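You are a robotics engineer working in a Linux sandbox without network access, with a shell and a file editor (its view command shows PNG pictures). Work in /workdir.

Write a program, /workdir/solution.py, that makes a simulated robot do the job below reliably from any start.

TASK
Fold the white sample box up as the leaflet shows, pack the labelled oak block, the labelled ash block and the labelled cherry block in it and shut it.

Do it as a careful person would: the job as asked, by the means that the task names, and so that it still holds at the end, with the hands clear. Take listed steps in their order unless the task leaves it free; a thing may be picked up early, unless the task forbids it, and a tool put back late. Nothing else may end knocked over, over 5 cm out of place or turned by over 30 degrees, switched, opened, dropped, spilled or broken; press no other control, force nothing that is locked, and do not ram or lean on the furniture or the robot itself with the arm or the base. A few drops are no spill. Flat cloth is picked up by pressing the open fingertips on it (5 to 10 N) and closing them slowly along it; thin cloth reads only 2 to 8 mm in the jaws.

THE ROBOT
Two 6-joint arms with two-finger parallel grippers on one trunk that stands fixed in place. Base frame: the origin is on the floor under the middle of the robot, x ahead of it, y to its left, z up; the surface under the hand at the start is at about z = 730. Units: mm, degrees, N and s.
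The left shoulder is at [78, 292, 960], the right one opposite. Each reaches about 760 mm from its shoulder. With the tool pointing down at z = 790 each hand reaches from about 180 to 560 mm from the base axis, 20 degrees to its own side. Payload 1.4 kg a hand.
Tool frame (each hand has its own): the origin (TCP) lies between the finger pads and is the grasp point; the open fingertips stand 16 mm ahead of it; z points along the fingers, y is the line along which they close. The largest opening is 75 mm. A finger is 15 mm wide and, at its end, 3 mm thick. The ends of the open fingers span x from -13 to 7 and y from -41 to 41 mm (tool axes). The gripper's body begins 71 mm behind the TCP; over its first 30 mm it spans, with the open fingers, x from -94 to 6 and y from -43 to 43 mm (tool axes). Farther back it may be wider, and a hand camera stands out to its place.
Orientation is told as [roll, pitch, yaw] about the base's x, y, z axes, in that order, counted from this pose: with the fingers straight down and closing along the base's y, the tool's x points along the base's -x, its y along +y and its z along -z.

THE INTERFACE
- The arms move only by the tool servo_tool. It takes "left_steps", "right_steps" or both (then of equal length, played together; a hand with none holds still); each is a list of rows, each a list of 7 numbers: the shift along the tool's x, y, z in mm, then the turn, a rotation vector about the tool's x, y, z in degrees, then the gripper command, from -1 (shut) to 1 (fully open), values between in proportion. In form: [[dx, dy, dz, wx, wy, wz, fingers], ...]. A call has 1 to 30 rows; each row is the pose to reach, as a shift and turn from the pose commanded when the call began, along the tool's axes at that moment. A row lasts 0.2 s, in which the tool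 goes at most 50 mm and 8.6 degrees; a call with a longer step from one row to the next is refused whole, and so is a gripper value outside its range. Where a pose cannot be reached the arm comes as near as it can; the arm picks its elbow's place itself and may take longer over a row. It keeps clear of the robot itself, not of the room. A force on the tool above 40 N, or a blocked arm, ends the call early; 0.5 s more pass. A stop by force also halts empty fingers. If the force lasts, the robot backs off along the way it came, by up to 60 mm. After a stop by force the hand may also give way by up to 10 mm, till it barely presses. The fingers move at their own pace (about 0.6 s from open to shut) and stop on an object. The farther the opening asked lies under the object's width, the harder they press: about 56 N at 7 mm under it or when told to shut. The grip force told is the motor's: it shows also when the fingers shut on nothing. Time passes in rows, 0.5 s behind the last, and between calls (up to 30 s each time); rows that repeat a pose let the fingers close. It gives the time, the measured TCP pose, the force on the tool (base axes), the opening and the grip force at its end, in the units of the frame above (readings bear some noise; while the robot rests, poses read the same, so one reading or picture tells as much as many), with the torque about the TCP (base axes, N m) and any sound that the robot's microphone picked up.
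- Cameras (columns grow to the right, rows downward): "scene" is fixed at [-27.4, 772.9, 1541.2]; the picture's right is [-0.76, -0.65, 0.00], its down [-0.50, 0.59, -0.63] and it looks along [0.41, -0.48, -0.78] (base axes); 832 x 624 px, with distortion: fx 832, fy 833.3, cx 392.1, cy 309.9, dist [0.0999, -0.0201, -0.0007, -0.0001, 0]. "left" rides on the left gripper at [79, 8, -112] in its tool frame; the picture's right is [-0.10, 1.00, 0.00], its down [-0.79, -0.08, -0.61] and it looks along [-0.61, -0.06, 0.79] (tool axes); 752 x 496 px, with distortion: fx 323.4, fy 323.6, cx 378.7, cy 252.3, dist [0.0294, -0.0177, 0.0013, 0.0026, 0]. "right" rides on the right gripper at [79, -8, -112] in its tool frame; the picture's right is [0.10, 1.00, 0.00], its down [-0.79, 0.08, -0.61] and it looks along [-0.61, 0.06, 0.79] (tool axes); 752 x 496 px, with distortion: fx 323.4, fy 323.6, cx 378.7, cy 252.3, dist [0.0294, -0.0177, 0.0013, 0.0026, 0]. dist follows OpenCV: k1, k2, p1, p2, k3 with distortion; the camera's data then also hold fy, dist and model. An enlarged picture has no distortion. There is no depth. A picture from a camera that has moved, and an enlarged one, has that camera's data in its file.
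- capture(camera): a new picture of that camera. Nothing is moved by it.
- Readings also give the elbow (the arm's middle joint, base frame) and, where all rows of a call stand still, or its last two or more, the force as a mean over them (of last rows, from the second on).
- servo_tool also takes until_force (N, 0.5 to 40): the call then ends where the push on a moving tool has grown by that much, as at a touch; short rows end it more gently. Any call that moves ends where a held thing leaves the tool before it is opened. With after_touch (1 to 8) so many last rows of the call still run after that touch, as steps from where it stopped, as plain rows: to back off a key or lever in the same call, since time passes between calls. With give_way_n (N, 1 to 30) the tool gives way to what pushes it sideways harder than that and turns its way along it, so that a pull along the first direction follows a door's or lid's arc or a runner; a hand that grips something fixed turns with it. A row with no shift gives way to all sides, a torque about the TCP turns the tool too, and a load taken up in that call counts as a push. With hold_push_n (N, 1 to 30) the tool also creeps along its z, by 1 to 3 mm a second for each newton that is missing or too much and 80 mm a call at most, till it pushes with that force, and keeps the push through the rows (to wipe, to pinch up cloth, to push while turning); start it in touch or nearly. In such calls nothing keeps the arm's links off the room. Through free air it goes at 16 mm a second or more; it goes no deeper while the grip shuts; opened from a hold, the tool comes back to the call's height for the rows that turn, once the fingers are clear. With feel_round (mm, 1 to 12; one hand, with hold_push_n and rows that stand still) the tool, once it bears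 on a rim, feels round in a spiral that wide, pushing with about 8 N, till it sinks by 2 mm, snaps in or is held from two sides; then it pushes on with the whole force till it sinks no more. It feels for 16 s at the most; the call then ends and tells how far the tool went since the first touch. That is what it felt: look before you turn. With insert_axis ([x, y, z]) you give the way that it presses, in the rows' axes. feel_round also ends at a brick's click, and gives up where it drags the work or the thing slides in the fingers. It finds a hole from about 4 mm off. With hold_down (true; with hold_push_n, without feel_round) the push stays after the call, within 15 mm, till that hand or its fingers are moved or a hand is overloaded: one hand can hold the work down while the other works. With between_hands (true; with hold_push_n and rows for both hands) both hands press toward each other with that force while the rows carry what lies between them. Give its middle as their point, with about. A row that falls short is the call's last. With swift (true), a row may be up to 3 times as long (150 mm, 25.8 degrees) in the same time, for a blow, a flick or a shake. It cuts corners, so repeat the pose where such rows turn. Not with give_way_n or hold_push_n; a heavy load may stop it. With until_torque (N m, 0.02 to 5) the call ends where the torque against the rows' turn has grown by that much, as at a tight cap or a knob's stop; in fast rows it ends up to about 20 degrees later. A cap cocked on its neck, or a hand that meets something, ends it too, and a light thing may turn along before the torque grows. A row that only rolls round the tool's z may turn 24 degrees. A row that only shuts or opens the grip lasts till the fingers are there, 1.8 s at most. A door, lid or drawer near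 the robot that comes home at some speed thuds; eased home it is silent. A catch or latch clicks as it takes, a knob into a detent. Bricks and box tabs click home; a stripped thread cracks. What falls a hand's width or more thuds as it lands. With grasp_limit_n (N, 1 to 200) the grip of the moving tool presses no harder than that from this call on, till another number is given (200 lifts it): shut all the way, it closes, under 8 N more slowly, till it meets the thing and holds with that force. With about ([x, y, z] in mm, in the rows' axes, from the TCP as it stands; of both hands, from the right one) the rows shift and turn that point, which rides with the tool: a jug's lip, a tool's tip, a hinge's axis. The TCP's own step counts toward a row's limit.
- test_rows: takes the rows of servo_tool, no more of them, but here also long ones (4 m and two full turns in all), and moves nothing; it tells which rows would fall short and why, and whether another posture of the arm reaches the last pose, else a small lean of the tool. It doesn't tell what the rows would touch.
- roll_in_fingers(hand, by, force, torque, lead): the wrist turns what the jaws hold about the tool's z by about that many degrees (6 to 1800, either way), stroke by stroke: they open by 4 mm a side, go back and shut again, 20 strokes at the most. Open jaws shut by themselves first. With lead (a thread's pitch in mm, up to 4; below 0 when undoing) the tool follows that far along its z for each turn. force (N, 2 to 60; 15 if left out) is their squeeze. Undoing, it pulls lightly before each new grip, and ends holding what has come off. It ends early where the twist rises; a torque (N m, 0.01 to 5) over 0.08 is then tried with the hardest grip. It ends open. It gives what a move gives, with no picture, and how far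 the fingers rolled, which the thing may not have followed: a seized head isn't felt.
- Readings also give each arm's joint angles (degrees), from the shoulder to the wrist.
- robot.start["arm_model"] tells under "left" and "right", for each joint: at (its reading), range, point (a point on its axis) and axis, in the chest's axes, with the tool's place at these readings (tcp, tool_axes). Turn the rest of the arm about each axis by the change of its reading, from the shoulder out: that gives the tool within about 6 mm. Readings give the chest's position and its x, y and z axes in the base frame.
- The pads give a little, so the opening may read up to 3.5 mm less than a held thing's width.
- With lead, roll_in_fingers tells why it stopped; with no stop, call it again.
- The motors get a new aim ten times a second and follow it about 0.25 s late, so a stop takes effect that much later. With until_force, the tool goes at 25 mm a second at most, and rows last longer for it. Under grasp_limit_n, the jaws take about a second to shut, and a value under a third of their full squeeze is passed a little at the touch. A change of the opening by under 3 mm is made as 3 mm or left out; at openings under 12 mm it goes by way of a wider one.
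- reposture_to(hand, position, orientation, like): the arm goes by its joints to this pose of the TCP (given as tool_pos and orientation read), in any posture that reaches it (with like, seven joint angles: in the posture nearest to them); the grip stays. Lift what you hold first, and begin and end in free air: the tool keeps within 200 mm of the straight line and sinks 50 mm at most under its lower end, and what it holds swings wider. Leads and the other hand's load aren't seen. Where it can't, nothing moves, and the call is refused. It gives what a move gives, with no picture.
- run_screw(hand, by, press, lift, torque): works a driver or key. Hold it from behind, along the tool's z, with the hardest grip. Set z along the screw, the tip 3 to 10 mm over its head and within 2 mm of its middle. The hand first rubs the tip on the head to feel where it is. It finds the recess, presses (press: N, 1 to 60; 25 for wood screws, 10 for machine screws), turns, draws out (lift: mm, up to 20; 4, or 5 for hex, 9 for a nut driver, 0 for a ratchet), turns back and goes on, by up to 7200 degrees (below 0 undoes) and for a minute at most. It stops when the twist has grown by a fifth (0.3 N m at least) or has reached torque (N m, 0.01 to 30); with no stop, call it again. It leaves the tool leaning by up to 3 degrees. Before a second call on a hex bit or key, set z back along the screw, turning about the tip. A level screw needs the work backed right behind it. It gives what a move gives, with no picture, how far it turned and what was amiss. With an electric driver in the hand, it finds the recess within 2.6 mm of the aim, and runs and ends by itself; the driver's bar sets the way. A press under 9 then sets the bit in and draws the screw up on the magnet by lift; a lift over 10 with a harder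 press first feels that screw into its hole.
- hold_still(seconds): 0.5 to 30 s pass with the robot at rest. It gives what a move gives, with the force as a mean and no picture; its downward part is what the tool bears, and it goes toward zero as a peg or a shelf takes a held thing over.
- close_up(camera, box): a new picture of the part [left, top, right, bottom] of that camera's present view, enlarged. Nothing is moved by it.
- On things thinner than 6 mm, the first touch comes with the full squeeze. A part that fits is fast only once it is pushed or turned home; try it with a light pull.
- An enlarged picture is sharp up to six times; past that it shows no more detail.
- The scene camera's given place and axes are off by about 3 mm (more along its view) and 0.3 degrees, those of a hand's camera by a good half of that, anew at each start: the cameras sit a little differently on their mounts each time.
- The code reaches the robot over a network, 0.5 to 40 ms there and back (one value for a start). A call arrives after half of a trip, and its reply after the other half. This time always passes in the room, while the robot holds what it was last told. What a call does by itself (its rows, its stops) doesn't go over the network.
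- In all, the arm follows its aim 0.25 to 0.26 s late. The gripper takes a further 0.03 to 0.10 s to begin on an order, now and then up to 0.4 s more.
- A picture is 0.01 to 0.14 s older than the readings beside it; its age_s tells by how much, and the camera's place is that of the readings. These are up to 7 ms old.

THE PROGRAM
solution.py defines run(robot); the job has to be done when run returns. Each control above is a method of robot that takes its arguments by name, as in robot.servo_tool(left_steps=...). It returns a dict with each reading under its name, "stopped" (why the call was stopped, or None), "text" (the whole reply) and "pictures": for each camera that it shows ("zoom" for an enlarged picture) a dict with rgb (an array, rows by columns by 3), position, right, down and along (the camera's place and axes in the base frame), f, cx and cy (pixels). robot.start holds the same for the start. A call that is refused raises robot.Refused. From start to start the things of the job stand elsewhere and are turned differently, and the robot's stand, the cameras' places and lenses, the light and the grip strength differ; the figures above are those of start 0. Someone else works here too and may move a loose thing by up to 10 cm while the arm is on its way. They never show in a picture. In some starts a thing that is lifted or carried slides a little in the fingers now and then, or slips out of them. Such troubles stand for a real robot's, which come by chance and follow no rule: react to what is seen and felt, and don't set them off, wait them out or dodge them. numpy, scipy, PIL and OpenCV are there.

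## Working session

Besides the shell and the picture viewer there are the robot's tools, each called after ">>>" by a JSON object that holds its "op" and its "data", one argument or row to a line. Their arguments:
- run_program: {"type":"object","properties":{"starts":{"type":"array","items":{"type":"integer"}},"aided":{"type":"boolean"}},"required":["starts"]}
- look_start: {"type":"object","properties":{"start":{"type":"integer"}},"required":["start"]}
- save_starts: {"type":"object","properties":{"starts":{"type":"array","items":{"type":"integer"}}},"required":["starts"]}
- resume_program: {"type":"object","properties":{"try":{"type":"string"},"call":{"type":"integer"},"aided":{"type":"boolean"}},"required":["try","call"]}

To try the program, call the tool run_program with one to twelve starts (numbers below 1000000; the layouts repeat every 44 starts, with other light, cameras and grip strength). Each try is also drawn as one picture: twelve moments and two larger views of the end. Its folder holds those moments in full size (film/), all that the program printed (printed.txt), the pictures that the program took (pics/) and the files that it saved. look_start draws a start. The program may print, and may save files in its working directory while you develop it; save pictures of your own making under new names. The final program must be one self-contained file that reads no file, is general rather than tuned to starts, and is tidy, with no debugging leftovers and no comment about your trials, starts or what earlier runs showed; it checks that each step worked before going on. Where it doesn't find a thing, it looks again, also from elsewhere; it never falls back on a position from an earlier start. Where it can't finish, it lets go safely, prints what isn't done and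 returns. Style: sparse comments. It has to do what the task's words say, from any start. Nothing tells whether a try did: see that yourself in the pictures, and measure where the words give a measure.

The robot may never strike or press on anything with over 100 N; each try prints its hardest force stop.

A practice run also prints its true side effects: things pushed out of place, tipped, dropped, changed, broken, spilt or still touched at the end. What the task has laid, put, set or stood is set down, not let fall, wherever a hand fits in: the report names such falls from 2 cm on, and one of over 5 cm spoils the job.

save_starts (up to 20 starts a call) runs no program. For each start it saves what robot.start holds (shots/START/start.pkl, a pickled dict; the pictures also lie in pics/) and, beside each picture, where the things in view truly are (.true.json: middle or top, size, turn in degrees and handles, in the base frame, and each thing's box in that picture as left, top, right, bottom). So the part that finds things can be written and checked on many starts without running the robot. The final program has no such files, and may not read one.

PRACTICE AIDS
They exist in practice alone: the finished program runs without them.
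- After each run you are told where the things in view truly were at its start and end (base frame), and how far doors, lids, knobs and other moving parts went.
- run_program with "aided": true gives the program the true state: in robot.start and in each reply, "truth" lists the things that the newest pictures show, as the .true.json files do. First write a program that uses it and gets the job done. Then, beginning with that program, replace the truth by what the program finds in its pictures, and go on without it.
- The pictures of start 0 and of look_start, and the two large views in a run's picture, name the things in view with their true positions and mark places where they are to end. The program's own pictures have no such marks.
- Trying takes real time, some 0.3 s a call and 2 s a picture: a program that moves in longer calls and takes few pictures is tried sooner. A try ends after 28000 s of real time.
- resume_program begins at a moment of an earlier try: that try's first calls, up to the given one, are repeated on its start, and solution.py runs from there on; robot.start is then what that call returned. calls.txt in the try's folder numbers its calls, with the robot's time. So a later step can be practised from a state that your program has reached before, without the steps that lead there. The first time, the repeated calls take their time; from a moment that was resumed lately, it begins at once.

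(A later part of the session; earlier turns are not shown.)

```bash
cd /workdir; sed -n 1,330p src/fold.py
```

```text
# ---------------------------------------------------------------- folding

# name: the crease's middle, the way out, the flap's width, and how far along the crease a hand may work
FLAPS = {'side+': ((96.5, 0), (1, 0), 47.0, 60), 'side-': ((-96.5, 0), (-1, 0), 47.0, 60),
         'wing+': ((92.2, 230), (1, 0), 39.5, 30), 'wing-': ((-92.2, 230), (-1, 0), 39.5, 30),
         'tuck': ((0, 297.2), (0, 1), 39.1, 50),
         'front': ((0, -86.5), (0, -1), 99.5, 15), 'inner': ((0, -141.4), (0, -1), 44.6, 15)}


class Flap(Work):
    """Jaws across a crease whose flap lies on the table, the outer pad on the flap."""

    def __init__(self, cell, arm, name, shift, flip, lean, tilt):
        super().__init__(cell, arm, shift, flip, lean, tilt)
        crease, out, self.length, _ = FLAPS[name]
        self.name, self.out, self.lean, self.tilt = name, vec(*out, 0), lean, tilt
        self.axis = np.cross(UP, self.out)
        self.crease = vec(*crease, 0) + shift * self.axis
        self.R = leaning(np.degrees(np.arctan2(out[1], out[0])) + 90 * flip, lean)
        self.outer = np.sign(self.out @ self.R[:, 1])
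        self.cost = abs(lean) / 3 + abs(shift) / 25

    @classmethod
    def ways(cls, cell, name, leans=(0,), tilts=(0,), span=None):
        span = span or FLAPS[name][3]
        return [cls(cell, arm, name, shift, flip, lean, tilt) for arm in cell.arms.values()
                for shift in np.linspace(-span, span, 5 if span > 30 else 3) for flip in (1, -1) for lean in leans for tilt in tilts]

    def aim(self, reach, height, tilt, width, push=0.0, lift=0.0, finger=1):
        """The outer (or inner) fingertip `reach` beyond the crease, the tool leaning outward by `tilt`."""
        at = sole(self.lean) + vec(0, finger * self.outer * width / 2, 0)
        pose = placed(self.crease + self.out * reach + UP * height, rv(self.axis * tilt) @ self.R, at)
        return Aim(pose, UP * lift - self.out * push, at, width)

    def tip(self, finger=1):
        p = self.where(sole(self.lean) + vec(0, finger * self.outer * self.arm.read('opening') / 2, 0)) - self.crease
        return p @ self.out, p[2]

    def off_line(self, spots):
        return np.abs((spots - self.crease) @ self.axis)


class Pinch(Flap):
    """Squeezes the flap's edge against the inner finger's foothold and tips it up, so that it stays ajar."""
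    PRESS, WIDTH, WIDEST, SHARE = 19.5, 66.0, 75.0, 0.85

    def __init__(self, *manner):
        super().__init__(*manner)
        self.ajar, self.level, self.wide = max(0, self.cell.angles[self.name]), 0.0, self.WIDTH + 8
        self.inset = min(self.WIDTH - self.length * cos(self.ajar), 42)

    def straddle(self, inset, tilt, width, press=0.0, share=1.0, opening=None):
        """The inner finger stands `inset` behind the crease and bears that share of the press."""
        aim = self.aim(-inset, CARD, -tilt, width, finger=-1)
        at = aim.at * (1, 2 * share - 1, 1)
        return pressing(aim._replace(at=at, opening=width if opening is None else opening), press)

    def flat(self, width, press, opening=None):
        return self.straddle(self.inset, self.level - np.degrees(CARD / width), width, press, self.SHARE, opening)

    def land(self):
        """Sets one fingertip on the card and the other on the table, and feels how level the jaws are."""
        self.touch(self.straddle(self.inset, -np.degrees(CARD / self.wide), self.wide, share=0.5), 12)
        self.level = np.degrees((self.tip()[1] - self.tip(-1)[1] + CARD) / self.wide)
        self.go(self.flat(self.wide, self.PRESS))

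    def outline(self):
        return [lifted(self.straddle(self.inset, 0, self.wide), 45), self.straddle(self.inset, -3, self.wide, self.PRESS),
                self.straddle(self.inset, self.tilt + 1, self.WIDTH - 5, self.PRESS)]

    def firmest(self):
        """The hardest press that the arm has room for here."""
        for press in np.arange(26, self.PRESS, -1.5):
            aims = stacked([self.straddle(self.inset, tilt, self.WIDTH, press) for tilt in (-3, self.tilt)])
            margin, led, lead = loaded(self.cell, self.arm, moved(self.frame(), aims))
            if min(*margin, *(110 - lead), *(between(led, bulk(self.cell.other(self.arm))) - 8)) > 0:
                return press
        return self.PRESS

    def run(self):
        L, ajar, press = self.length, self.ajar, self.firmest()
        # Too light a grip loses the edge, too hard a one pulls the inner finger off its foothold.
        grip = ((12.5, 16, 10) if ajar < 6.5 else (7, 10, 5))[self.cell.failures.total() % 3]
        self.land()
        self.go(self.flat(self.WIDTH, press, 0), hold=9, grasp_limit_n=grip)
        note('   pinch', press, grip)  #D
        told(self, 'shut')  #D
        if self.arm.read('opening') > self.WIDEST:
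            self.inset -= self.arm.read('opening') - self.WIDEST + 2
            self.go(self.flat(self.WIDEST - 2, 7, self.WIDEST - 3), hold=4)
            self.go(self.flat(self.WIDEST - 2, press, self.WIDEST - 3))
            told(self, 'slid')  #D
        held, foot, aims, tilt = self.arm.read('opening'), -self.tip(-1)[0], [], 0.0
        for angle in np.arange(ajar + 3, 90, 3):
            reach = held + L * (cos(angle) - cos(ajar)) + 1.5 * (sin(angle) - sin(ajar))
            height = L * sin(angle) - 1.5
            tilt = np.degrees(np.arctan2(height, reach) - np.arcsin(min(1, (L * sin(ajar) + 1.5) / np.hypot(reach, height))))
            aim = self.straddle(foot, self.level + tilt, reach * cos(tilt) + height * sin(tilt), press,
                                min(1, self.SHARE + (angle - ajar) / 20), 0)
            # A crease sets only with time, and the edge may slip off before the end.
            aims += [aim._replace(force=aim.force - 3 * self.out * min(1, (tilt + 3) / 15))] * (2 if angle > 17 else 1)
            if tilt > self.tilt:
                break
        if held > L - 4:
            self.go(*aims, hold=12)
            told(self, 'top', True)  #D
            self.go(self.straddle(foot + 1, tilt, min(75, self.arm.read('opening') + 10), 8),
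                    self.straddle(foot + 1, tilt / 2, self.wide - 2, 5))
        clear = self.straddle(foot + 1, 0, self.wide)
        self.go(pressing(clear, 3), lifted(clear, 6), lifted(self.straddle(foot - 8, 0, self.wide), 55))


class FrontPinch(Pinch):
    """The inner finger has to stand on the narrow wall top, or two creases share the bend and both spring back."""
    WIDTH, WIDEST = 54.0, 49.0


class Nip(Pinch):
    """Shuts the jaws on a flap that is ajar: its edge stays on the outer pad while the hand rises with it."""
    PRESS, OVER, SLANT = 12.0, 110.0, 4.0

    def holding(self, angle, width, press=1.0):
        L, tilt = self.length, min(self.SLANT, 90 - angle)
        edge = vec(L * cos(angle) + 1.5 * sin(angle), 1.5 + L * sin(angle) - 1.5 * cos(angle))
        aim = self.aim(*(edge - L * sin(self.ajar) * vec(sin(tilt), cos(tilt))), tilt - self.level, width or CARD)
        return pressing(aim._replace(at=aim.at * (1, 0, 1), opening=width), press)

    def outline(self):
        return super().outline()[:2] + [self.holding(self.OVER, 0)]

    def run(self):
        reach, angles = self.length * cos(self.ajar), np.arange(self.ajar, 90 - self.SLANT)
        widths = (self.length * sin(self.ajar) * cos(angles + self.SLANT) + CARD) / sin(angles + self.SLANT)
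        self.land()
        self.go(self.flat(self.WIDTH, self.PRESS, self.WIDTH - 1), hold=2, grasp_limit_n=200)
        aims = [self.holding(self.ajar, width, 9) for width in np.linspace(61, reach, int((61 - reach) / 4) + 2)]
        for width in np.linspace(reach, 13, max(2, int((reach - 13) / 3.2) + 1))[1:]:
            angle = np.interp(-width, -widths, angles)
            aims += [self.holding(angle, width, np.interp(angle, (15, 40), (6, 2.5)))] * 2
        self.go(*aims, hold=1)
        self.go(*[self.holding(a, 0) for a in np.linspace(min(angle + 12, 90), 90, 6)], grasp_limit_n=50)
        self.go(*[self.holding(a, 0) for a in np.linspace(90, self.OVER, 4)], hold=17)
        told(self, 'over', True)  #D
        loose = self.holding(85, 0, 0)._replace(opening=50.0)
        self.go(self.holding(85, 0, 0))
        self.go(loose, loose, lifted(loose, 45), grasp_limit_n=200)


class Hook(Flap):
    """Lays a flap that stands half upright almost flat on its panel, so that it springs back upright."""
    MOMENT, OVER = 200.0, 172.0  # N mm that a crease takes; degrees

    def behind(self, angle, moment=0.0):
        r = self.length - 16
        return self.aim(r * cos(angle) + 1.5 * sin(angle), 1.5 + r * sin(angle) - 1.5 * cos(angle), 5, 30,
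                        moment / r * sin(angle), moment / r * cos(angle))

    def strain(self, spots):
        return self.off_line(spots) / 25

    def edge(self, gap):
        angle = self.cell.angles[self.name]
        return self.aim(self.length * cos(angle) + 18 * sin(self.tilt) + gap, self.length * sin(angle) - 18, self.tilt, 60)

    def outline(self):
        return [lifted(self.edge(12), 45), self.edge(12), self.behind(90, 200), self.behind(160, 300)]

    def run(self):
        ajar, over = self.cell.angles[self.name], self.OVER
        self.stand(self.edge(12), 0)
        self.go(self.edge(0), *[self.behind(angle, self.MOMENT * np.clip((angle - ajar) / (ajar + 15), 0, 1))
                                for angle in np.linspace(max(70, ajar + 10), over - 15, 6)], self.behind(over, 1.4 * self.MOMENT))
        self.cell.wait(5)
        told(self, 'over', True)  #D
        self.go(*[self.behind(a, m) for a, m in zip(np.linspace(over, 80, 5)[1:], self.MOMENT * vec(0.5, 0.2, 0, 0))],
                self.aim(16, self.length - 16, 5, 46), self.aim(16, 75, 5, 46), step=15)


class Tilt(Wall):
    """Bends a side that stands half upright inward, as far as its ears allow."""
    OVER = 144.0

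    def outline(self):
        return super().outline() + [self.aim(118), self.aim(self.OVER)]

    def run(self):
        self.take()
        self.go(*[pressing(self.aim(angle), 2) for angle in np.linspace(90, self.OVER, 10)[1:]], hold=2)
        self.cell.wait(5)
        told(self, 'over', True)  #D
        self.go(*map(self.aim, np.linspace(self.OVER, 96, 7)[1:]))
        self.leave()


def chain(front, top, inner, back=0.0):
    """Reach and height of the front wall's top and of a point `back` from the inner wall's edge, and that wall's slope."""
    slopes = np.cumsum((front, top, inner))
    points = np.cumsum(vec(48.2, 6.7, 44.6 - back)[:, None] * np.c_[cos(slopes), sin(slopes)], 0) + (0, 1.5)
    return points[0], points[2] + 1.5 * vec(sin(slopes[2]), -cos(slopes[2])), slopes[2]


class Raise(Flap):
    """Hooks the front wall up by its far edge, stands it up, and then grasps as deep as the wall top to crease that."""
    # The three creases' angles, the push and the jaws' opening while the edge rides on the outer pad.
    WAY = (0, 3, 8, 6, 30), (1, 6, 11, 6, 30), (5, 9, 16, 5.5, 30), (12, 12, 21, 4.5, 22), (22, 14, 25, 3.7, 14)

    def riding(self, front, top, inner, push=0.0, width=30.0, gap=0.0):
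        _, edge, slope = chain(front, top, inner)
        tip = edge - np.clip(chain(*self.rest())[1][1], 6, 15) * vec(sin(self.tilt), cos(self.tilt))
        lift = np.clip(min(200, 12 * slope) - push * edge[1], 0, 200) / edge[0] * (push > 0)
        return self.aim(tip[0] + gap, max(tip[1], 0), self.tilt, width, push, lift)

    def grasped(self, front, top, opening=0.0, load=0.0, depth=56.5):
        _, tip, slope = chain(front, top, 0, depth)
        return self.aim(*tip, 90 - slope, max(opening, 3), load * sin(front), load * cos(front))._replace(opening=opening)

    def strain(self, spots):
        return self.off_line(spots) / 25

    def rest(self):
        return vec(*(max(0, self.cell.angles[name]) for name in family('front')))

    def outline(self):
        start = self.riding(*self.rest(), gap=11)
        return [lifted(start, 40), start, self.riding(22, 14, 26, 4), self.grasped(44, 18, 14), self.grasped(84, 6, 14, 4.5),
                pressing(self.grasped(28, 74), 4)]

    def clasp(self):
        self.arm.grip(0.0, hold=2, grasp_limit_n=50)
        told(self, 'grasp', True)  #D
        if self.arm.read('opening') < 1.2:
            raise Trouble('the front wall is not in the jaws')

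    def run(self):
        rest = self.rest()
        start = self.riding(*rest, gap=11)
        press = 3.0 * (apply(start.pose, start.at)[2] < 2)
        (self.touch if press else self.stand)(start, 2 * press)
        self.go(pressing(self.riding(*rest), press, -2 * self.out), pressing(self.riding(*rest), press, -5.5 * self.out), step=4)
        told(self, 'edge')  #D
        way = [(np.maximum(rest, step[:3]), *step[3:]) for step in self.WAY if sum(step[:3]) > rest.sum() - 8]
        self.go(*[self.riding(*state, push, width) for state, push, width in way or [(rest, 3.7, 14)]], step=8)
        told(self, 'up', True)  #D
        self.clasp()
        self.go(self.grasped(48, 28, 0, 3, 9), step=8, hold=2)
        told(self, 'lifted', True)  #D
        self.go(*[self.grasped(front, top, 14, load, depth)
                  for front, top, load, depth in ((48, 28, 3, 9), (46, 24, 3.5, 25), (44, 18, 4, 48))], step=8, ease=True)
        self.clasp()
        self.follow(*[self.grasped(*state, 0, 4, 46) for state in np.linspace((54, 15), (84, 6), 4)])
        self.cell.wait(3)
        told(self, 'stood', True)  #D
        self.go(self.grasped(78, 8, 0, 3, 46))
        self.go(self.grasped(78, 8, 14, 2.5, 46), self.grasped(78, 8, 14, 2.5, 57.5), step=4, hold=1)
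        self.arm.grip(0.0, hold=2)
        # A light grip lets the fingertips give way where they reach beyond the crease.
        self.go(self.grasped(70, 16), hold=3, grasp_limit_n=17)
        told(self, 'deep', True)  #D
        self.go(*[pressing(self.grasped(*state), press) for *state, press in np.linspace((60, 28, 2), (28, 74, 4), 8)], hold=14)
        told(self, 'bent', True)  #D
        self.go(self.grasped(44, 42))
        loose = self.grasped(44, 42)._replace(opening=30.0)
        self.go(loose, loose, loose._replace(pose=backed(loose.pose, 70)), grasp_limit_n=200)


class Roll(Flap):
    """The inner fingertip stands the front up and takes the inner wall over and down; then the jaws squeeze it home."""
    MOMENT, SNUG = 220.0, 9.0

    def behind(self, front, bend, off=0.0, load=1.0):
        top = min(0.75 * bend, 50)
        end, edge, slope = chain(front, top, bend - top)
        slope = max(slope, 95)
        tip = edge - np.interp(slope, (100, 150), (24, 20)) * vec(cos(slope), sin(slope)) + (2 * max(sin(slope), 0) + off, 0)
        push, lift = load * self.MOMENT * tip[::-1] / (tip @ tip)
        width = max(14, end[0] - tip[0] + np.interp(slope, (105, 140), (0, 24)))
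        return self.aim(*tip, self.tilt, width, push, lift, finger=-1)

    def wiping(self, height, extra=0.0):
        """From the inner fingertip's height on down; the outer finger keeps it from slipping off the inner wall."""
        width = np.interp(height, (20, 30, 40, 50, 56, 62), (18, 23, 28, 34, 44, 52))
        return self.aim(max(1.5 - width, -30), max(height - 8, 12), np.interp(height, (28, 50), (0, self.tilt)), width,
                        np.interp(height, (20, 35), (0, 2.2)), -np.interp(height, (20, 35, 58, 66), (6, 9, 6, 3)) - extra, finger=-1)

    def strain(self, spots):
        return self.off_line(spots) / 12

    def rest(self):
        return self.cell.angles['front'], bend_of(self.cell.angles, 'inner')

    def squeeze(self, width, press=0.0, opening=None, tilt=0.0, height=14.0):
        return pressing(self.aim(1.5, height, tilt, width), press)._replace(opening=width if opening is None else opening)

    def outline(self):
        start = self.behind(*self.rest(), 14, 0)
        return [lifted(start, 50), start, self.behind(70, 60), self.wiping(58), self.wiping(35, 4), self.squeeze(10, 9)]

    def perform(self, hold, ridge):
        super().perform(hold)
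        seated = 7 < self.arm.read('opening') < 11 and self.seat(ridge)
        self.go(self.squeeze(10, 0, 24 if seated else 75), hold=2)
        told(self, 'open', True)  #D
        retreat(self.cell, self.arm, 70)

    def roll(self, front, bend):
        self.go(self.behind(front, bend, 14, 0), step=15, ease=True)
        self.arm.settle()
        self.go(self.behind(front, bend, 0, 0), step=8, grasp_limit_n=200)
        SPY.watch = self  #D
        self.follow(*[self.behind(front, bend, 0, load)
                      for front, bend, load in np.linspace((front + 6, bend + 10, 0.3), (89, min(bend + 30, 120), 1), 6)])
        SPY.watch = None  #D
        extra = 0.0
        for _ in range(14):
            height = self.tip(-1)[1]
            if height < 19:
                break
            self.go(self.wiping(height, extra), step=4)
            told(self, 'wipe %d' % extra, True)  #D
            extra = min(extra + 3, 12) if self.tip(-1)[1] > height - 3 else extra / 2

    def run(self):
        self.roll(*self.rest())
        self.clamp()

    def clamp(self):
        """The tabs wedge on the base unless the hand eases upward as it squeezes."""
        for tilt in (0, 0, -3, 3, -3, 0, -6, 4, -6, 0):
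            self.go(self.squeeze(10, -2, 0, tilt), hold=6, grasp_limit_n=200)
```

```bash
cd /workdir; sed -n 330,560p src/fold.py
```

```text
            self.go(self.squeeze(10, -2, 0, tilt), hold=6, grasp_limit_n=200)
            told(self, 'hard', True)  #D
            if self.tip(-1)[1] > 26:
                self.go(self.squeeze(10, 2, 0), hold=6, grasp_limit_n=9)
                for press in (10, 14, 17, 20):
                    if self.tip(-1)[1] > 20:
                        self.go(self.squeeze(10, press, 0), hold=4, step=2)
                told(self, 'down', True)  #D
            elif self.arm.read('opening') < 11:
                break
        self.go(self.squeeze(10, 0, 0), grasp_limit_n=200)

    def latched(self):
        return self.cell.heard.count('click') > 1

    def seat(self, ridge):
        """The other hand presses on the wall top, while the jaws hold the tabs over their slots and stroke them down."""
        cell, presser = self.cell, Work(self.cell, self.cell.other(self.arm))
        cell.angles.update(LATCHED)
        presser.arm.opening = ridge.opening
        travel(cell, presser.arm, cell.box @ lifted(ridge, 28).pose)
        presser.sight()
        for width in self.SNUG + vec(0, -0.4, 0.4, -0.8):
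            self.go(self.squeeze(width), hold=4)
            told(self, 'held', True)  #D
            presser.stand(ridge, -ridge.force[2])
            told(self, 'ridge', True); note('   presser', presser.where(ridge.at), presser.arm.read('force'))  #D
            for aim in (self.squeeze(width, 8, height=8), self.squeeze(14)):
                if not self.latched():
                    self.go(aim, hold=10, step=2)
                    told(self, 'stroked', True)  #D
            presser.step_off(ridge, 8)
            if self.latched():
                break
            self.clamp()
        retreat(cell, presser.arm, 50)
        return self.latched()


class Reroll(Roll):
    """For an inner wall that has stuck half way home."""

    def outline(self):
        return [lifted(self.astride(), 55), self.astride(), self.squeeze(40, 6), self.squeeze(10, 9)]

    def astride(self):
        return self.aim(14, 14, 0, 66)

    def roll(self, front, bend):
        self.go(self.astride(), step=15, ease=True)
        self.go(self.squeeze(40), self.squeeze(24, 4), self.squeeze(18, 2), step=4, grasp_limit_n=200)


def on_ridge():
    """Shut jaws whose ends lie across the wall top."""
    aims = [Aim(placed((u, -82.5, 52), rv((0, tilt, 0)) @ leaning(heading, lean)), NONE, TIP, 0.0)
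            for u in (-72, -50, 50, 72) for heading in (-115, -90, -65, 65, 90, 115)
            for lean in (-10, 0, 10) for tilt in range(-45, 46, 15)]
    return Holds(aims, 28.0, slice(-1, None), card_points(LATCHED, ['back']), 116.0)


# name: how far the ear is turned, and where it should come to rest. The front wall is to find its ears in its way,
# or it pushes them under the inner wall; the back wall is to find them out of its way.
EARS = {'back ear+': (165.0, 80), 'front ear+': (132.0, 60), 'back ear-': (165.0, 80), 'front ear-': (132.0, 60)}


class Ear(Work):
    """Grasps an ear from above and turns it round the end of its side wall."""

    def __init__(self, cell, arm, name, flip, lean):
        super().__init__(cell, arm, flip, lean)
        # Where the fingers' broad side faces the crease, it comes up against the side wall.
        over = EARS[name][0]
        self.radius, self.over = (40.0, over) if flip > 0 else (47.0, min(over, 162.0 + lean))
        self.name, self.cost = name, abs(lean) / 3 + (over - self.over) / 2
        self.signs = np.sign(PANELS[name][3][0] + (0,))
        self.R = leaning(90 * flip * self.signs[1], lean)

    @classmethod
    def ways(cls, cell, name):
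        return [cls(cell, arm, name, flip, lean) for arm in cell.arms.values() for flip in (1, -1) for lean in (0, -12, 12, 24)]

    def aim(self, angle, opening):
        grasp = placed(self.signs * (96.5, 83.2 + self.radius, 0) + 25 * UP, self.R)
        turn = about(self.signs * (96.5, 83.2, 0), UP * angle * self.signs[0] * self.signs[1])
        return Aim(turn @ grasp, NONE, TIP, opening)

    def astride(self, height):
        splay = 40 * cos(self.cell.angles[PANELS[self.name][0]])
        return moved(T(p=(self.signs[0] * splay, 0, height)), self.aim(self.cell.angles[self.name], 46))

    def strain(self, spots):
        return 400 / np.linalg.norm(spots - self.signs * (96.5, 83.2, 0), axis=1)

    def outline(self):
        start = self.cell.angles[self.name]
        return [self.astride(45), self.astride(0)] + [self.aim(max(a, start), 3) for a in (55, 110, self.over)]

    def run(self):
        start, rest = self.cell.angles[self.name], 0.56 * self.over
        self.go(self.astride(32), ease=True)
        self.arm.settle()
        self.go(self.astride(0), step=12, ease=True)
        self.go(self.aim(start, 18))
        self.arm.grip(0.0, grasp_limit_n=35)
        told(self, 'grasp')  #D
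        if self.arm.read('opening') < 1.2:
            raise Trouble('the ear is not in the jaws')
        self.go(*[self.aim(a, 0.0) for a in np.linspace(start, self.over, 12)[1:]], hold=22, turn=8)
        told(self, 'over', True)  #D
        self.go(*[self.aim(a, 0.0) for a in np.linspace(self.over, rest, 5)[1:]], turn=8)
        self.go(self.aim(rest, 24), self.aim(rest, 24), lifted(self.aim(rest, 24), 50), step=15)


BASE_SPOTS = [(u, v) for u in (-25, 0, 25) for v in (-45, 0, 45)]
BACK_SPOTS = [(u, v) for u in (-25, 0, 25) for v in (25, 50, 65)]
EAR_SPOTS = BASE_SPOTS + [(-60, -165), (0, -165), (60, -165), (-40, 170), (40, 170)]
LATCHED = {'front': 90.0, 'top': 88.0, 'inner': 92.0, 'front ear+': 90.0, 'front ear-': 90.0, 'side+': 90.0, 'side-': 90.0}


def bend(cell, name, stroke, goal, least):
    """Works at a crease till it rests at the goal, or till some strokes have gained nothing."""
    cell.failures.clear()
    while cell.angles[name] < goal and cell.failures.total() < (14 if cell.angles[name] < least else 2):
        before = cell.angles[name]
        stroke(cell, name)
        if cell.angles[name] < before + 1.5:
            cell.failures[cell.chosen] += 1
    if cell.angles[name] < least:
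        raise Trouble('a flap keeps springing back')


def curling(cell, name):
    """A flap has to be well ajar before it can be nipped."""
    height = FLAPS[name][2] * sin(cell.angles[name])
    pinches = Pinch.ways(cell, name, tilts=(32, 19)) if height < 16 else []
    nips = Nip.ways(cell, name) if height > 6 else []
    for work in pinches:
        work.cost += (32 - work.tilt) / 2.6 + 3 * max(0, height - 7.5)
    for work in nips:
        work.cost += 5 * max(0, 9.5 - height)
    return Job(cell, pinches + nips, family(name))


def curl(cell, name):
    perform(cell, curling(cell, name), [name])


def side_stroke(cell, name):
    if cell.angles[name] < 48:
        curl(cell, name)
    else:
        perform(cell, Job(cell, Tilt.ways(cell, name, range(-45, 46, 15)), family(name)), family(name))


def ear_stroke(cell, name):
    moving, sweep = [name, PANELS[name][0]], [{name: a} for a in (0, 60, 100, 150)]
    perform(cell, Job(cell, Ear.ways(cell, name), moving, sweep, standing_on(EAR_SPOTS, 12.0)), moving, 6.0)


def tuck_stroke(cell, name):
    if cell.angles[name] < 44:
        curl(cell, name)
    else:
        perform(cell, Job(cell, Hook.ways(cell, name, (0, -10, 10), (22, 8)), [name], [{name: a} for a in (60, 100, 150)],
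                          standing_on(BASE_SPOTS, 18.0)), [name])


def fold_sides(cell):
    for name in sorted(('side+', 'side-'), key=lambda name: -curling(cell, name).rate(cell.box).score):
        bend(cell, name, side_stroke, 76, 68)


def fold_ears(cell):
    for name, (_, goal) in EARS.items():
        bend(cell, name, ear_stroke, goal, goal - 12)


def square_sides(cell):
    for name in ('side+', 'side-'):
        if cell.angles[name] < 78:
            perform(cell, Job(cell, Wall.ways(cell, name, (-30, -15, 0, 15, 30)), family(name)), [name], 0.0)


def raise_front(cell):
    def raising():
        return Job(cell, Raise.ways(cell, 'front', (0, -10, 10), (14,)), moving, [{'front': 35, 'top': 16, 'inner': 30}],
                   standing_on(BACK_SPOTS, 14.0))
    moving = family('front')
    cell.failures.clear()
    while cell.failures.total() < 6:
        if sum(cell.angles[name] for name in moving) < 10 + 4 * cell.failures.total():
            perform(cell, Both(Job(cell, FrontPinch.ways(cell, 'inner', tilts=(33,)), moving), raising()), ['inner'], 8.0)
        if perform(cell, raising(), ['front', 'inner']) and cell.angles['front'] > 18:
            return
        cell.failures[cell.chosen] += 1
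    raise Trouble('the front wall keeps springing back')


def roll_front(cell):
    cell.failures.clear()
    cell.heard = ''
    for _ in range(6):
        if cell.angles['front'] < 15:
            raise_front(cell)
        stuck = cell.angles['front'] > 75
        if stuck:
            cell.angles.update(top=50.0, inner=110.0)
        else:
            square_sides(cell)
        works = (Reroll if stuck else Roll).ways(cell, 'front', (0, -10, 10, -20, 20), (12,), 40)
        perform(cell, Job(cell, works, family('front') + ['front ear+', 'front ear-'], [{'front': 85, 'top': 30, 'inner': 60}],
                          standing_on(BACK_SPOTS, 16.0), on_ridge()), ['front', 'inner'])
        if abs(cell.angles['front'] - 90) < 7 and cell.heard.count('click') > 1:
            cell.angles.update(LATCHED)
            cell.locked.update(LATCHED)
            return
        cell.failures[cell.chosen] += 1
    raise Trouble('the tabs stay out of their slots')


def fold_lid_flaps(cell):
    """The wings are left splayed: they hold the lid shut by bearing on the side walls."""
    for name in ('wing+', 'wing-'):
        bend(cell, name, curl, 48, 40)
    bend(cell, 'tuck', tuck_stroke, 95, 86)
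```

```bash
cd /workdir; cat src/pack.py src/lid.py
```

```text
# ---------------------------------------------------------------- packing

PLACES = (53.0, -53.0, 0.0)
GRASP_HEIGHT = 4.5


def block_grasp(flip, lean, along=0.0):
    """The tool's pose in the block's axes: jaws across it, leaning along it."""
    return placed((along, 0, GRASP_HEIGHT - BLOCK[2] / 2), leaning(90 - 90 * flip, flip * lean), sole(flip * lean))


def place_of(u):
    return flat_pose(u, 2, 90, CARD + BLOCK[2] / 2)


class Put(Work):
    """Stands for setting the blocks down in the box."""

    def __init__(self, cell, arm, flip, lean):
        super().__init__(cell, arm, flip, lean)
        self.grasp = block_grasp(flip, lean)

    def outline(self):
        return [lifted(Aim(place_of(u) @ self.grasp, opening=46.0), height) for u in PLACES[:2] for height in (40, 75)]


def ferry(start, end, count=7):
    """Level poses from above one place of a block to above another."""
    turn, heights = wrap(yaw_of(end) - yaw_of(start)), np.linspace(start[2, 3] + 60, end[2, 3] + 72, count)
    return [flat_pose(*(start[:2, 3] + (end[:2, 3] - start[:2, 3]) * share), yaw_of(start) + turn * share, max(height, TABLE + 84))
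            for share, height in zip(np.linspace(0, 1, count), heights)]


def plan_ferry(cell, arm, block, goal):
    """The best way to take the block to the goal: its room, the block's poses on the way, and the grasp."""
    options, card, dice = [], cell.card(), np.random.default_rng(cell.failures.total())
    for start in (block.pose, block.pose @ flat_pose(0, 0, 180, 0)):
        way = np.array([start, *ferry(start, goal), goal])
        for flip, lean, along in product((1, -1), range(-48, 49, 12), (0, -25, 25)):
            grasp = block_grasp(flip, lean, along)
            poses = way @ grasp
            margin = room(cell, arm, poses, 60.0, at_block=True).min()
            if margin > 0:
                margin = min(margin, 2 * apart(balls(arm, poses, 46.0), card).min() + 20)
            merit = 16 + capped(margin) - abs(lean) / 5 - abs(along) / 4 + dice.uniform(0, 5 * cell.failures.total())
            options.append((margin - 3 if margin < 3 else merit, way, grasp))
    return max(options, key=lambda option: option[0])


def sight_block(cell, arm, block):
    """Where the block lies as seen from the hand that hovers over it."""
    cell.wait()
    seen = blocks_in(cell, cell.look(arm.hand), block.pose[:3, 3], 90)
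    label = apply(block.pose, (LABEL_PLACE, 0, 0))
    for other in seen:
        if np.linalg.norm(apply(other.pose, (LABEL_PLACE, 0, 0)) - label) < 22:
            turn = wrap(yaw_of(other.pose) - yaw_of(block.pose), 180)
            if abs(turn) < 8:
                return T(p=apply(other.pose, (LABEL_PLACE, 0, 0)) - label) @ about(label, UP * turn)
    raise Trouble('a block has moved')


class Hand(Work):
    """Handles a block; its aims are in base axes."""

    def frame(self):
        return T(p=UP * self.arm.floor)

    def holding(self):
        return abs(self.arm.read('opening') - BLOCK[1]) < 5

    def set_down(self, aim):
        self.stand(aim, 4)
        self.arm.laden, loose = False, aim._replace(opening=self.arm.read('opening') + 8)
        self.go(aim)
        self.go(loose, hold=2)
        self.go(lifted(loose, 75), step=12)


def pack_block(cell, arm, block, way, grasp):
    hand, pick = Hand(cell, arm), Aim(way[0] @ grasp, opening=66.0)
    bring(cell, arm, lifted(pick, 60), *[Aim(pose @ grasp, opening=66.0) for pose in way])
    pick = moved(sight_block(cell, arm, block), pick)
    hand.go(lifted(pick, 22), ease=True)
    arm.settle()
    hand.touch(lifted(pick, -GRASP_HEIGHT), 6)
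    hand.go(pick, step=3, hold=1)
    arm.grip(0.0, hold=2, grasp_limit_n=40)
    note('   held', arm.read('opening'), arm.read('grasp_force'))  #D
    if not hand.holding():
        raise Trouble('the block is not in the jaws')
    pick, arm.laden = pick._replace(opening=0.0), True
    *over, put = [Aim(pose @ grasp, opening=0.0) for pose in way[1:]]
    try:
        hand.go(lifted(pick, 20), *over, ease=True)
        arm.settle()
        peek(cell, arm.hand)  #D
        if not hand.holding():
            raise Trouble('the block has slipped out')
        hand.set_down(put)
    except Trouble:
        if arm.laden and hand.holding():
            hand.go(Aim(raised(arm.pose(), 85)), over[0])
            hand.set_down(pick)
        raise


def plan_relay(cell, arm, block, goal):
    """The best way to a free place on the table, from where a new grasp takes the block to the goal."""
    options, card = [(-99.0, None, None)], cell.card(above=-9)
    for y, x in product(range(-40, -350, -60), (400, 340, 460)):
        place = flat_pose(x, y, yaw_of(goal), TABLE + BLOCK[2] / 2)
        corners = apply(place, [(u, v, 0) for u in (-55, 0, 55) for v in (-45, 45)])
        margins = [outside(apply(inv(frame), corners), low, high).min() for frame, low, high in cell.obstacles.values()]
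        if min(*margins, cdist(corners, card).min() - 30, corners[:, 0].min() - cell.table_edge) > 20:
            score, way, grasp = plan_ferry(cell, arm, block, place)
            if score > 0 and options[-1][0] < 30:
                options.append((min(score, plan_ferry(cell, arm, block._replace(pose=place), goal)[0]), way, grasp))
    return max(options, key=lambda option: option[0])


def handier(cell, arm, block, others, goal):
    """The shift on the board after which the block is easiest to take to the goal."""
    board, ways = cell.obstacles['board'][0], []
    for u, v in product((-42, 0, 42), (-72, -36, 0, 36, 72)):
        way = board[:3, :3] @ (u, v, 0)
        there = block._replace(pose=T(p=way) @ block.pose)
        free = all(abs(apply(inv(other.pose), there.pose[:3, 3])[1]) > 66 for other in others)
        if (u or v) and free and np.all(np.abs(apply(inv(board), there.pose[:3, 3])[:2]) < BOARD[:2] / 2 - 20):
            ways.append((plan_ferry(cell, arm, there, goal)[0] - np.hypot(u, v) / 12, way))
    if not ways:
        raise Trouble('a block is out of reach')
    return max(ways, key=lambda option: option[0])[1]


def drag_block(cell, arm, block, way):
    """Draws a block that lies too far to be grasped nearer, under two fingertips."""
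    here, options = block.pose[:3, 3], []
    for heading, lean, opening in product(range(-180, 180, 10), range(0, 66, 8), (50.0, 16.0)):
        aim = Aim(placed(here + UP * BLOCK[2] / 2, leaning(heading, lean), sole(lean)), NONE, sole(lean), opening)
        if abs(aim.pose[:3, 1] @ block.pose[:3, 1]) * opening < 24:
            poses = np.array([T(p=shift) @ aim.pose for shift in (35 * UP, NONE, way, way + 35 * UP)])
            options.append((capped(room(cell, arm, poses, opening, at_block=True).min()) - lean / 6 + opening / 10, aim))
    aim = max(options, key=lambda option: option[0])[1]
    bring(cell, arm, lifted(aim, 35))
    hand, aim = Hand(cell, arm), moved(sight_block(cell, arm, block), aim)
    hand.touch(aim, 5)
    end = moved(T(p=way), aim)
    hand.go(pressing(end, 5, 2.5 * unit(way)), step=10, hold=1)
    hand.step_off(end, 35)


def take_stock(cell):
    """The blocks in the box and those elsewhere; looks farther afield till all are found."""
    box, board = cell.box[:3, 3], cell.obstacles['board'][0][:3, 3]
    left, right = cell.arms.values()
    blocks, earlier = [], []
    for arm, spot, radius in [(right, box, 90), (right, board, 130), (left, box, 90), (right, (box + board) / 2, 130),
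                              (right, board, 200), (right, box, 90), (left, apply(cell.box, (0, 150, 0)), 200)]:
        other = cell.other(arm)
        if apart(bulk(other), spot + np.outer((50, 150, 250), UP)) < 110:
            park(cell, other)
        blocks = distinct(blocks + scout(cell, arm, spot + 20 * UP, earlier[2:], radius))
        earlier.append(arm.q)
        if len(blocks) >= len(BLOCKS):
            break
    inside = [np.abs(apply(inv(cell.box), block.pose[:3, 3])[:2]).max() < 75 for block in blocks]
    return [b for b, x in zip(blocks, inside) if x], [b for b, x in zip(blocks, inside) if not x]


def free_place(cell, packed):
    """Where across the box the next block goes: in the middle of the widest gap, or at its outer end."""
    spans = sorted((u.min(), u.max()) for block in packed
                   for u in [apply(inv(cell.box) @ block.pose, [(x, y, 0) for x in (-55, 55) for y in (-21, 21)])[:, 0]])
    ends = [-85.0, *np.ravel(spans), 85.0]
    low, high = max(zip(ends[::2], ends[1::2]), key=lambda pair: pair[1] - pair[0])
    return PLACES[0] if high == 85 and low < 24 else PLACES[1] if low == -85 and high > -24 else (low + high) / 2, high - low


def pack(cell):
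    arm = cell.arms['right']
    packing = Job(cell, [Put(cell, arm, flip, lean) for flip in (1, -1) for lean in (12, 24)])
    cell.failures.clear()
    arrange(cell, Both(packing, Shutting(cell)), 4.0)
    for _ in range(16):
        checkpoint(cell)  #D
        packed, loose = take_stock(cell)
        if len(packed) >= len(BLOCKS):
            return
        if not loose:
            continue
        u, width = free_place(cell, packed)
        if width < BLOCK[1] + 8:
            block = max(packed, key=lambda block: abs(wrap(yaw_of(inv(cell.box) @ block.pose) - 90, 180))
                        + np.abs(apply(inv(cell.box), block.pose[:3, 3])[0] - PLACES).min())
            loose, (u, width) = [block], free_place(cell, [other for other in packed if other is not block])
        loose.sort(key=lambda block: list(BLOCKS).index(block.name))
        goal = cell.box @ place_of(u)
        plans = [(block, *plan_ferry(cell, arm, block, goal)) for block in loose]
        block, score, way, grasp = max(plans, key=lambda plan: min(plan[1], 18))
        note('pack', len(packed), len(loose), block.name, round(score), 'u %.0f' % u, grasp[:3, 2], grasp[:3, 3])  #D
        if score < 0:
            score, way, grasp = plan_relay(cell, arm, block, goal)
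            note('  relay', round(score), score > 0 and way[-1][:3, 3])  #D
        if score >= 0:
            cell.failures[block.name] += not attempt(cell, lambda: pack_block(cell, arm, block, way, grasp))
        else:
            shift = handier(cell, arm, block, [other for other in loose if other is not block], goal)
            note('  shift', shift)  #D
            attempt(cell, lambda: drag_block(cell, arm, block, shift))
    raise Trouble('%d of the blocks are in the box' % len(packed))

# ---------------------------------------------------------------- the lid

TUCKED = {'wing+': 88.0, 'wing-': 88.0, 'tuck': 92.0, 'back ear+': 90.0, 'back ear-': 90.0}
ENTERING = 164.0  # the lid's slope at which the tuck comes to the front wall


def lid_angles(slope):
    back = min(90.0, max(0.6 * slope, slope - 13))
    return {'back': back, 'lid': slope - back}


def lid_frame(slope):
    """From axes on the lid's outer face (u, away from its hinge, inward) to box axes."""
    return panel_frames(lid_angles(slope))['lid'] @ T(p=(0, 134.7, 0))


def lid_slope(cell):
    return cell.angles['back'] + cell.angles['lid']


def front_holds(cell, slope, during=slice(None)):
    grasps = [Aim(placed((u, -83.2, 42), leaning(heading, lean), NONE), NONE, NONE, 28.0)
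              for u in (-55, 0, 55) for heading in (0, 180) for lean in (-45, -30, -15, 0, 15, 30, 45)]
    return Holds(grasps, 5.0, during, card_points({**cell.angles, **lid_angles(slope)}, family('back')))


class LidWork(Work):
    """While the lid goes up, the other hand grasps the front wall, or the box would tip."""

    def perform(self, hold):
        cell = self.cell
        self.holder, self.hold = Work(cell, cell.other(self.arm)), hold
        bring_both(cell, self.arm, moved(cell.box, self.outline()[0]), moved(cell.box, lifted(hold, 45)))
        glance(cell, self.holder.arm)
        self.holder.go(lifted(hold, 25), lifted(hold, 0), step=15, ease=True)
        self.holder.arm.grip(0.0, grasp_limit_n=40)
        self.holder.go(pressing(hold, 5)._replace(opening=0.0), hold=2)
        self.sight()
        self.run()

    def free_front(self):
        self.holder.go(lifted(self.hold, 0)._replace(opening=0.0))
        self.holder.go(lifted(self.hold, 0), hold=1)
        self.holder.go(lifted(self.hold, 32), moved(T(p=vec(0, -90, 0)), lifted(self.hold, 40)))


class Lift(LidWork):
    """Takes the lid up by a wing, which turns between the pads, till it stays ajar."""

    def __init__(self, cell, arm, side, splay):
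        super().__init__(cell, arm, side, splay)
        self.side, self.splay, self.cost = side, splay, abs(20 - splay) / 5

    def grasped(self, slope, opening=0.0):
        lid = lid_frame(slope)
        wing = lid @ T(rv((0, self.side * self.splay, 0)), (self.side * 92.2, 95, 1.5))
        R = wing[:3, :3] @ rv((-0.75 * slope - 6, 0, 0)) @ leaning(-90, 0)
        return Aim(placed(apply(wing, (0, 0, 30)), R, NONE), NONE, NONE, opening)

    def outline(self):
        start = self.grasped(max(0, lid_slope(self.cell)), 68)
        return [start._replace(pose=backed(start.pose, 45)), start, self.grasped(45), self.grasped(90)]

    def run(self):
        start = max(0, lid_slope(self.cell))
        self.arm.settle()
        self.go(self.grasped(start, 68), step=12, ease=True)
        self.arm.grip(0.0, hold=1, grasp_limit_n=30)
        self.arm.grip(0.0, hold=3, grasp_limit_n=14)
        told(self, 'wing')  #D
        if self.arm.read('opening') < 1.2:
            raise Trouble('the wing is not in the jaws')
        self.go(*map(self.grasped, np.linspace(start, 90, 19)[1:]), hold=12)
        told(self, 'up', 'scene')  #D
        loose = self.grasped(45, 40)
        self.go(*map(self.grasped, (78, 66, 55, 45)), loose, loose, loose._replace(pose=backed(loose.pose, 60)))
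        self.free_front()


class Poke(Work):
    """Lays the straight sides of both fingers on the other wing, one at its crease, and folds it in."""
    WIDTH = 22.0

    def __init__(self, cell, arm, side, lean):
        super().__init__(cell, arm, side, lean)
        self.side, self.lean = side, lean

    def beside(self, slope, off=0.0, squeeze=0.0):
        lid = lid_frame(slope)
        R = rv(lid[:3, 1] * self.side * -16) @ rv((self.lean * (slope / 150) ** 2, 0, 0)) @ leaning(90 - 90 * self.side, 0)
        at = vec(7, np.sign(R[:, 1] @ lid[:3, 2]) * self.WIDTH / 2, 16)
        tip = apply(lid, (self.side * (85.5 + off), 98, 29))
        return Aim(placed(tip, R, at), vec(-self.side * squeeze, 0, 0), at, self.WIDTH)

    def outline(self):
        return [self.beside(124, 45), self.beside(150, 25), self.beside(124, 0, 8), self.beside(150, 0, 8)]


def tuck_props():
    """Shut jaws that keep the tuck bent in, for the lid at ENTERING."""
    turns = [(90 + swing, lean) for swing in (-30, 0, 30) for lean in (40, 55)]
    turns += [(swing - 90, lean) for swing in (-30, 0, 30) for lean in (-25, -40)]
    aims = [Aim(placed(apply(lid_frame(ENTERING), (u, 158, 16)), leaning(*turn)), NONE, TIP, 0.0) for u in (15, 45) for turn in turns]
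    return Holds(aims, 1.0, slice(-1, None), card_points(LATCHED, ['front', 'side+', 'side-']))


class Push(LidWork):
    """The inner fingertip pushes the lid over from behind; the outer pad is there to fold a wing in."""
    WIDTH, TILT = 74.0, 22.0

    def __init__(self, cell, arm, side, lean):
        super().__init__(cell, arm, side, lean)
        self.side, self.lean, self.poke = side, lean, None

    def behind(self, slope, off=34.0, squeeze=0.0, push=1.3, gap=0.0):
        lid = lid_frame(slope)
        along, inward = lid[:3, 1], lid[:3, 2]
        lean = np.interp(slope, (40, 110), (-24, self.lean))
        R = rv(along * self.side * np.interp(slope, (70, 120), (0, -self.TILT))) @ rv((lean, 0, 0)) @ leaning(90, 0)
        at = vec(7, -self.side * np.sign(R[0, 1]) * self.WIDTH / 2, 16)
        corner = apply(lid, (self.side * (14 + off), 163.5, 0))
        depth = np.interp(slope, (20, 120), (40, 52))
        tip = corner + depth * (R[:, 2] if slope < 90 + lean else -along) + vec(0, gap, 0)
        return Aim(placed(tip, R, at), push * inward - vec(self.side * squeeze, 0, 0), at, self.WIDTH)

    def first_slope(self):
        return float(np.clip(lid_slope(self.cell) - 10, 18, 100))

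    def outline(self):
        first = self.first_slope()
        start = self.behind(first, gap=22, push=0)
        return [lifted(start, 60), start, *(self.behind(max(first, slope)) for slope in (60, 95, 124)),
                self.behind(124, 0, 8, 0), self.behind(150, 0, 8, 0), self.behind(180, 26, push=5)]

    def perform(self, hold, prop):
        super().perform(hold)
        self.press_home(154, prop)

    def together(self, *steps):
        """Both hands go through (slope, this hand's distance, the other's distance, squeeze) in step."""
        self.arm.send([{**self.row(self.behind(slope, own, squeeze)), **self.poke.row(self.poke.beside(slope, other, squeeze))}
                       for slope, own, other, squeeze in steps])

    def run(self):
        cell, poke, first = self.cell, self.poke, self.first_slope()
        self.go(self.behind(first, gap=22, push=0), step=12)
        self.go(*[self.behind(slope, push=min(1.3, slope / 40)) for slope in np.arange(124, first, -4.8)[::-1]], step=25)
        told(self, '124', 'scene')  #D
        self.free_front()
        cell.angles.update(lid_angles(124))
        poke.arm.opening = poke.WIDTH
        travel(cell, poke.arm, cell.box @ poke.outline()[0].pose)
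        poke.arm.settle()
        poke.go(poke.beside(124, 30), step=8)
        self.together(*[(124, max(0, 34 - 5 * i), max(0, 30 - 4.4 * i), np.clip(1.3 * (i - 2), 0, 8)) for i in range(1, 13)])
        told(self, 'squeezed', 'scene')  #D
        self.together(*[(slope, 0, 0, 8) for slope in range(126, 155, 2)])
        told(self, '154', 'scene')  #D
        self.together(*[(154, off, off, squeeze) for off, squeeze in ((0, 6), (2, 4), (5, 2), (10, 0), (16, 0), (22, 0), (26, 0))])
        told(self, 'loose', 'scene')  #D
        poke.go(moved(T(p=vec(0, -90, 30)), poke.beside(154, 45)))

    def lag(self, aim):
        return self.where(aim.at)[2] - apply(aim.pose, aim.at)[2]

    def press_home(self, start, prop):
        """The other hand guides the tuck past the front wall."""
        def propping(slope, gap):
            return moved(T(p=(0, -gap, 0)) @ lid_frame(slope) @ inv(lid_frame(ENTERING)), prop._replace(force=NONE))
        cell, guide = self.cell, Work(self.cell, self.cell.other(self.arm))
        cell.angles.update(TUCKED, **lid_angles(start))
        cell.locked.update(TUCKED)
        guide.arm.opening = prop.opening
        travel(cell, guide.arm, guide.frame() @ propping(start, 32).pose)
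        guide.arm.settle()
        guide.go(propping(start, 10), propping(start, 0), step=4, hold=1)
        told(self, 'propped', 'scene')  #D
        self.arm.send([{**self.row(self.behind(slope, 26, 0, 4)), **guide.row(propping(slope, 0))}
                       for slope in np.linspace(start, max(start, 171), 14)])
        told(self, 'entered', 'scene')  #D
        guide.go(propping(171, 30), step=10)
        for slope, push in ((174, 6), (177, 8), (180, 10), (181, 13)):
            aim = self.behind(slope, 26, 0, push)
            self.go(aim, step=3, hold=3)
            note('   lag %.1f' % self.lag(aim))  #D
            if self.lag(aim) > 11:
                break
        cell.wait(4)
        told(self, 'pressed', 'scene')  #D
        self.go(*[lifted(self.behind(slope, 26), height) for height in (4, 20, 70)], step=5)
        cell.angles.update(lid_angles(179))


class Press(Push):
    """For a lid that has stuck with its wings inside."""

    def outline(self):
        start = self.behind(min(lid_slope(self.cell), 172), 26, push=0)
        return [lifted(start, 40), self.behind(180, 26, push=8)]

    def perform(self, prop):
        start = min(lid_slope(self.cell), 172)
        self.come()
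        self.stand(self.behind(start, 26, push=0), 0)
        self.press_home(start, prop)


class Shutting:
    """One hand pushes the lid over and folds the near wing in, the other folds the far wing in."""

    def __init__(self, cell):
        left, right = cell.arms.values()
        self.cell, self.pokes = cell, [Poke(cell, right, 1, lean) for lean in (30, 45, 58, 70)]
        self.pushes = Job(cell, [Push(cell, left, -1, lean) for lean in (-36, -24, -12, 0)], family('back'), [],
                          front_holds(cell, 124, slice(5)), tuck_props())
        self.outlines = [stacked(poke.outline()) for poke in self.pokes]

    def rate(self, box):
        options = []
        pokes = [(poke, *loaded(self.cell, poke.arm, moved(box, outline))) for poke, outline in zip(self.pokes, self.outlines)]
        for score, push, _, ahead in self.pushes.rate_works(box):
            for poke, margin, led, _ in pokes:
                clear = min(margin.min(), *(between(ahead[[i - 1]], led[[i]])[0] for i in (-2, -1)))
                options.append((min(score, capped(clear)), push, poke))
        score, push, poke = max(options, key=lambda option: option[0])
        push.poke = poke
        choice = Choice(score, push, ()) if score < -10 else self.pushes.rate(box, only=push)
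        return choice._replace(score=min(score, choice.score))


def blocks_in_sight(cell):
    return scout(cell, cell.arms['right'], cell.box[:3, 3] + 20 * UP, radius=90)


def shut(cell):
    left, moving = cell.arms['left'], family('back')
    cell.failures.clear()
    for _ in range(8):
        if lid_slope(cell) < 145 and 'tuck' in cell.locked:
            cell.locked -= set(TUCKED)
            check(cell, 'wing+', 'wing-', 'tuck')
        if lid_slope(cell) < 20:
            lifting = Job(cell, [Lift(cell, left, side, splay) for side in (1, -1) for splay in (8, 16, 24)], moving,
                          [lid_angles(slope) for slope in (45, 90)], front_holds(cell, 90))
            perform(cell, lifting, ['back', 'lid'], 2.0)
        elif lid_slope(cell) < 145:
            perform(cell, Shutting(cell), ['back', 'lid'], 2.0)
        else:
            presses = [Press(cell, left, side, lean) for side in (-1, 1) for lean in (-36, -24, -12, 0)]
            perform(cell, Job(cell, presses, moving, [], tuck_props()), ['back', 'lid'], -99.0)
        if lid_slope(cell) > 177:
            cell.wait(8)
            check(cell, 'back', 'lid')
            if lid_slope(cell) > 177 and not blocks_in_sight(cell):
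                return
        cell.failures[cell.chosen] += 1
    raise Trouble('the lid stays ajar')
```

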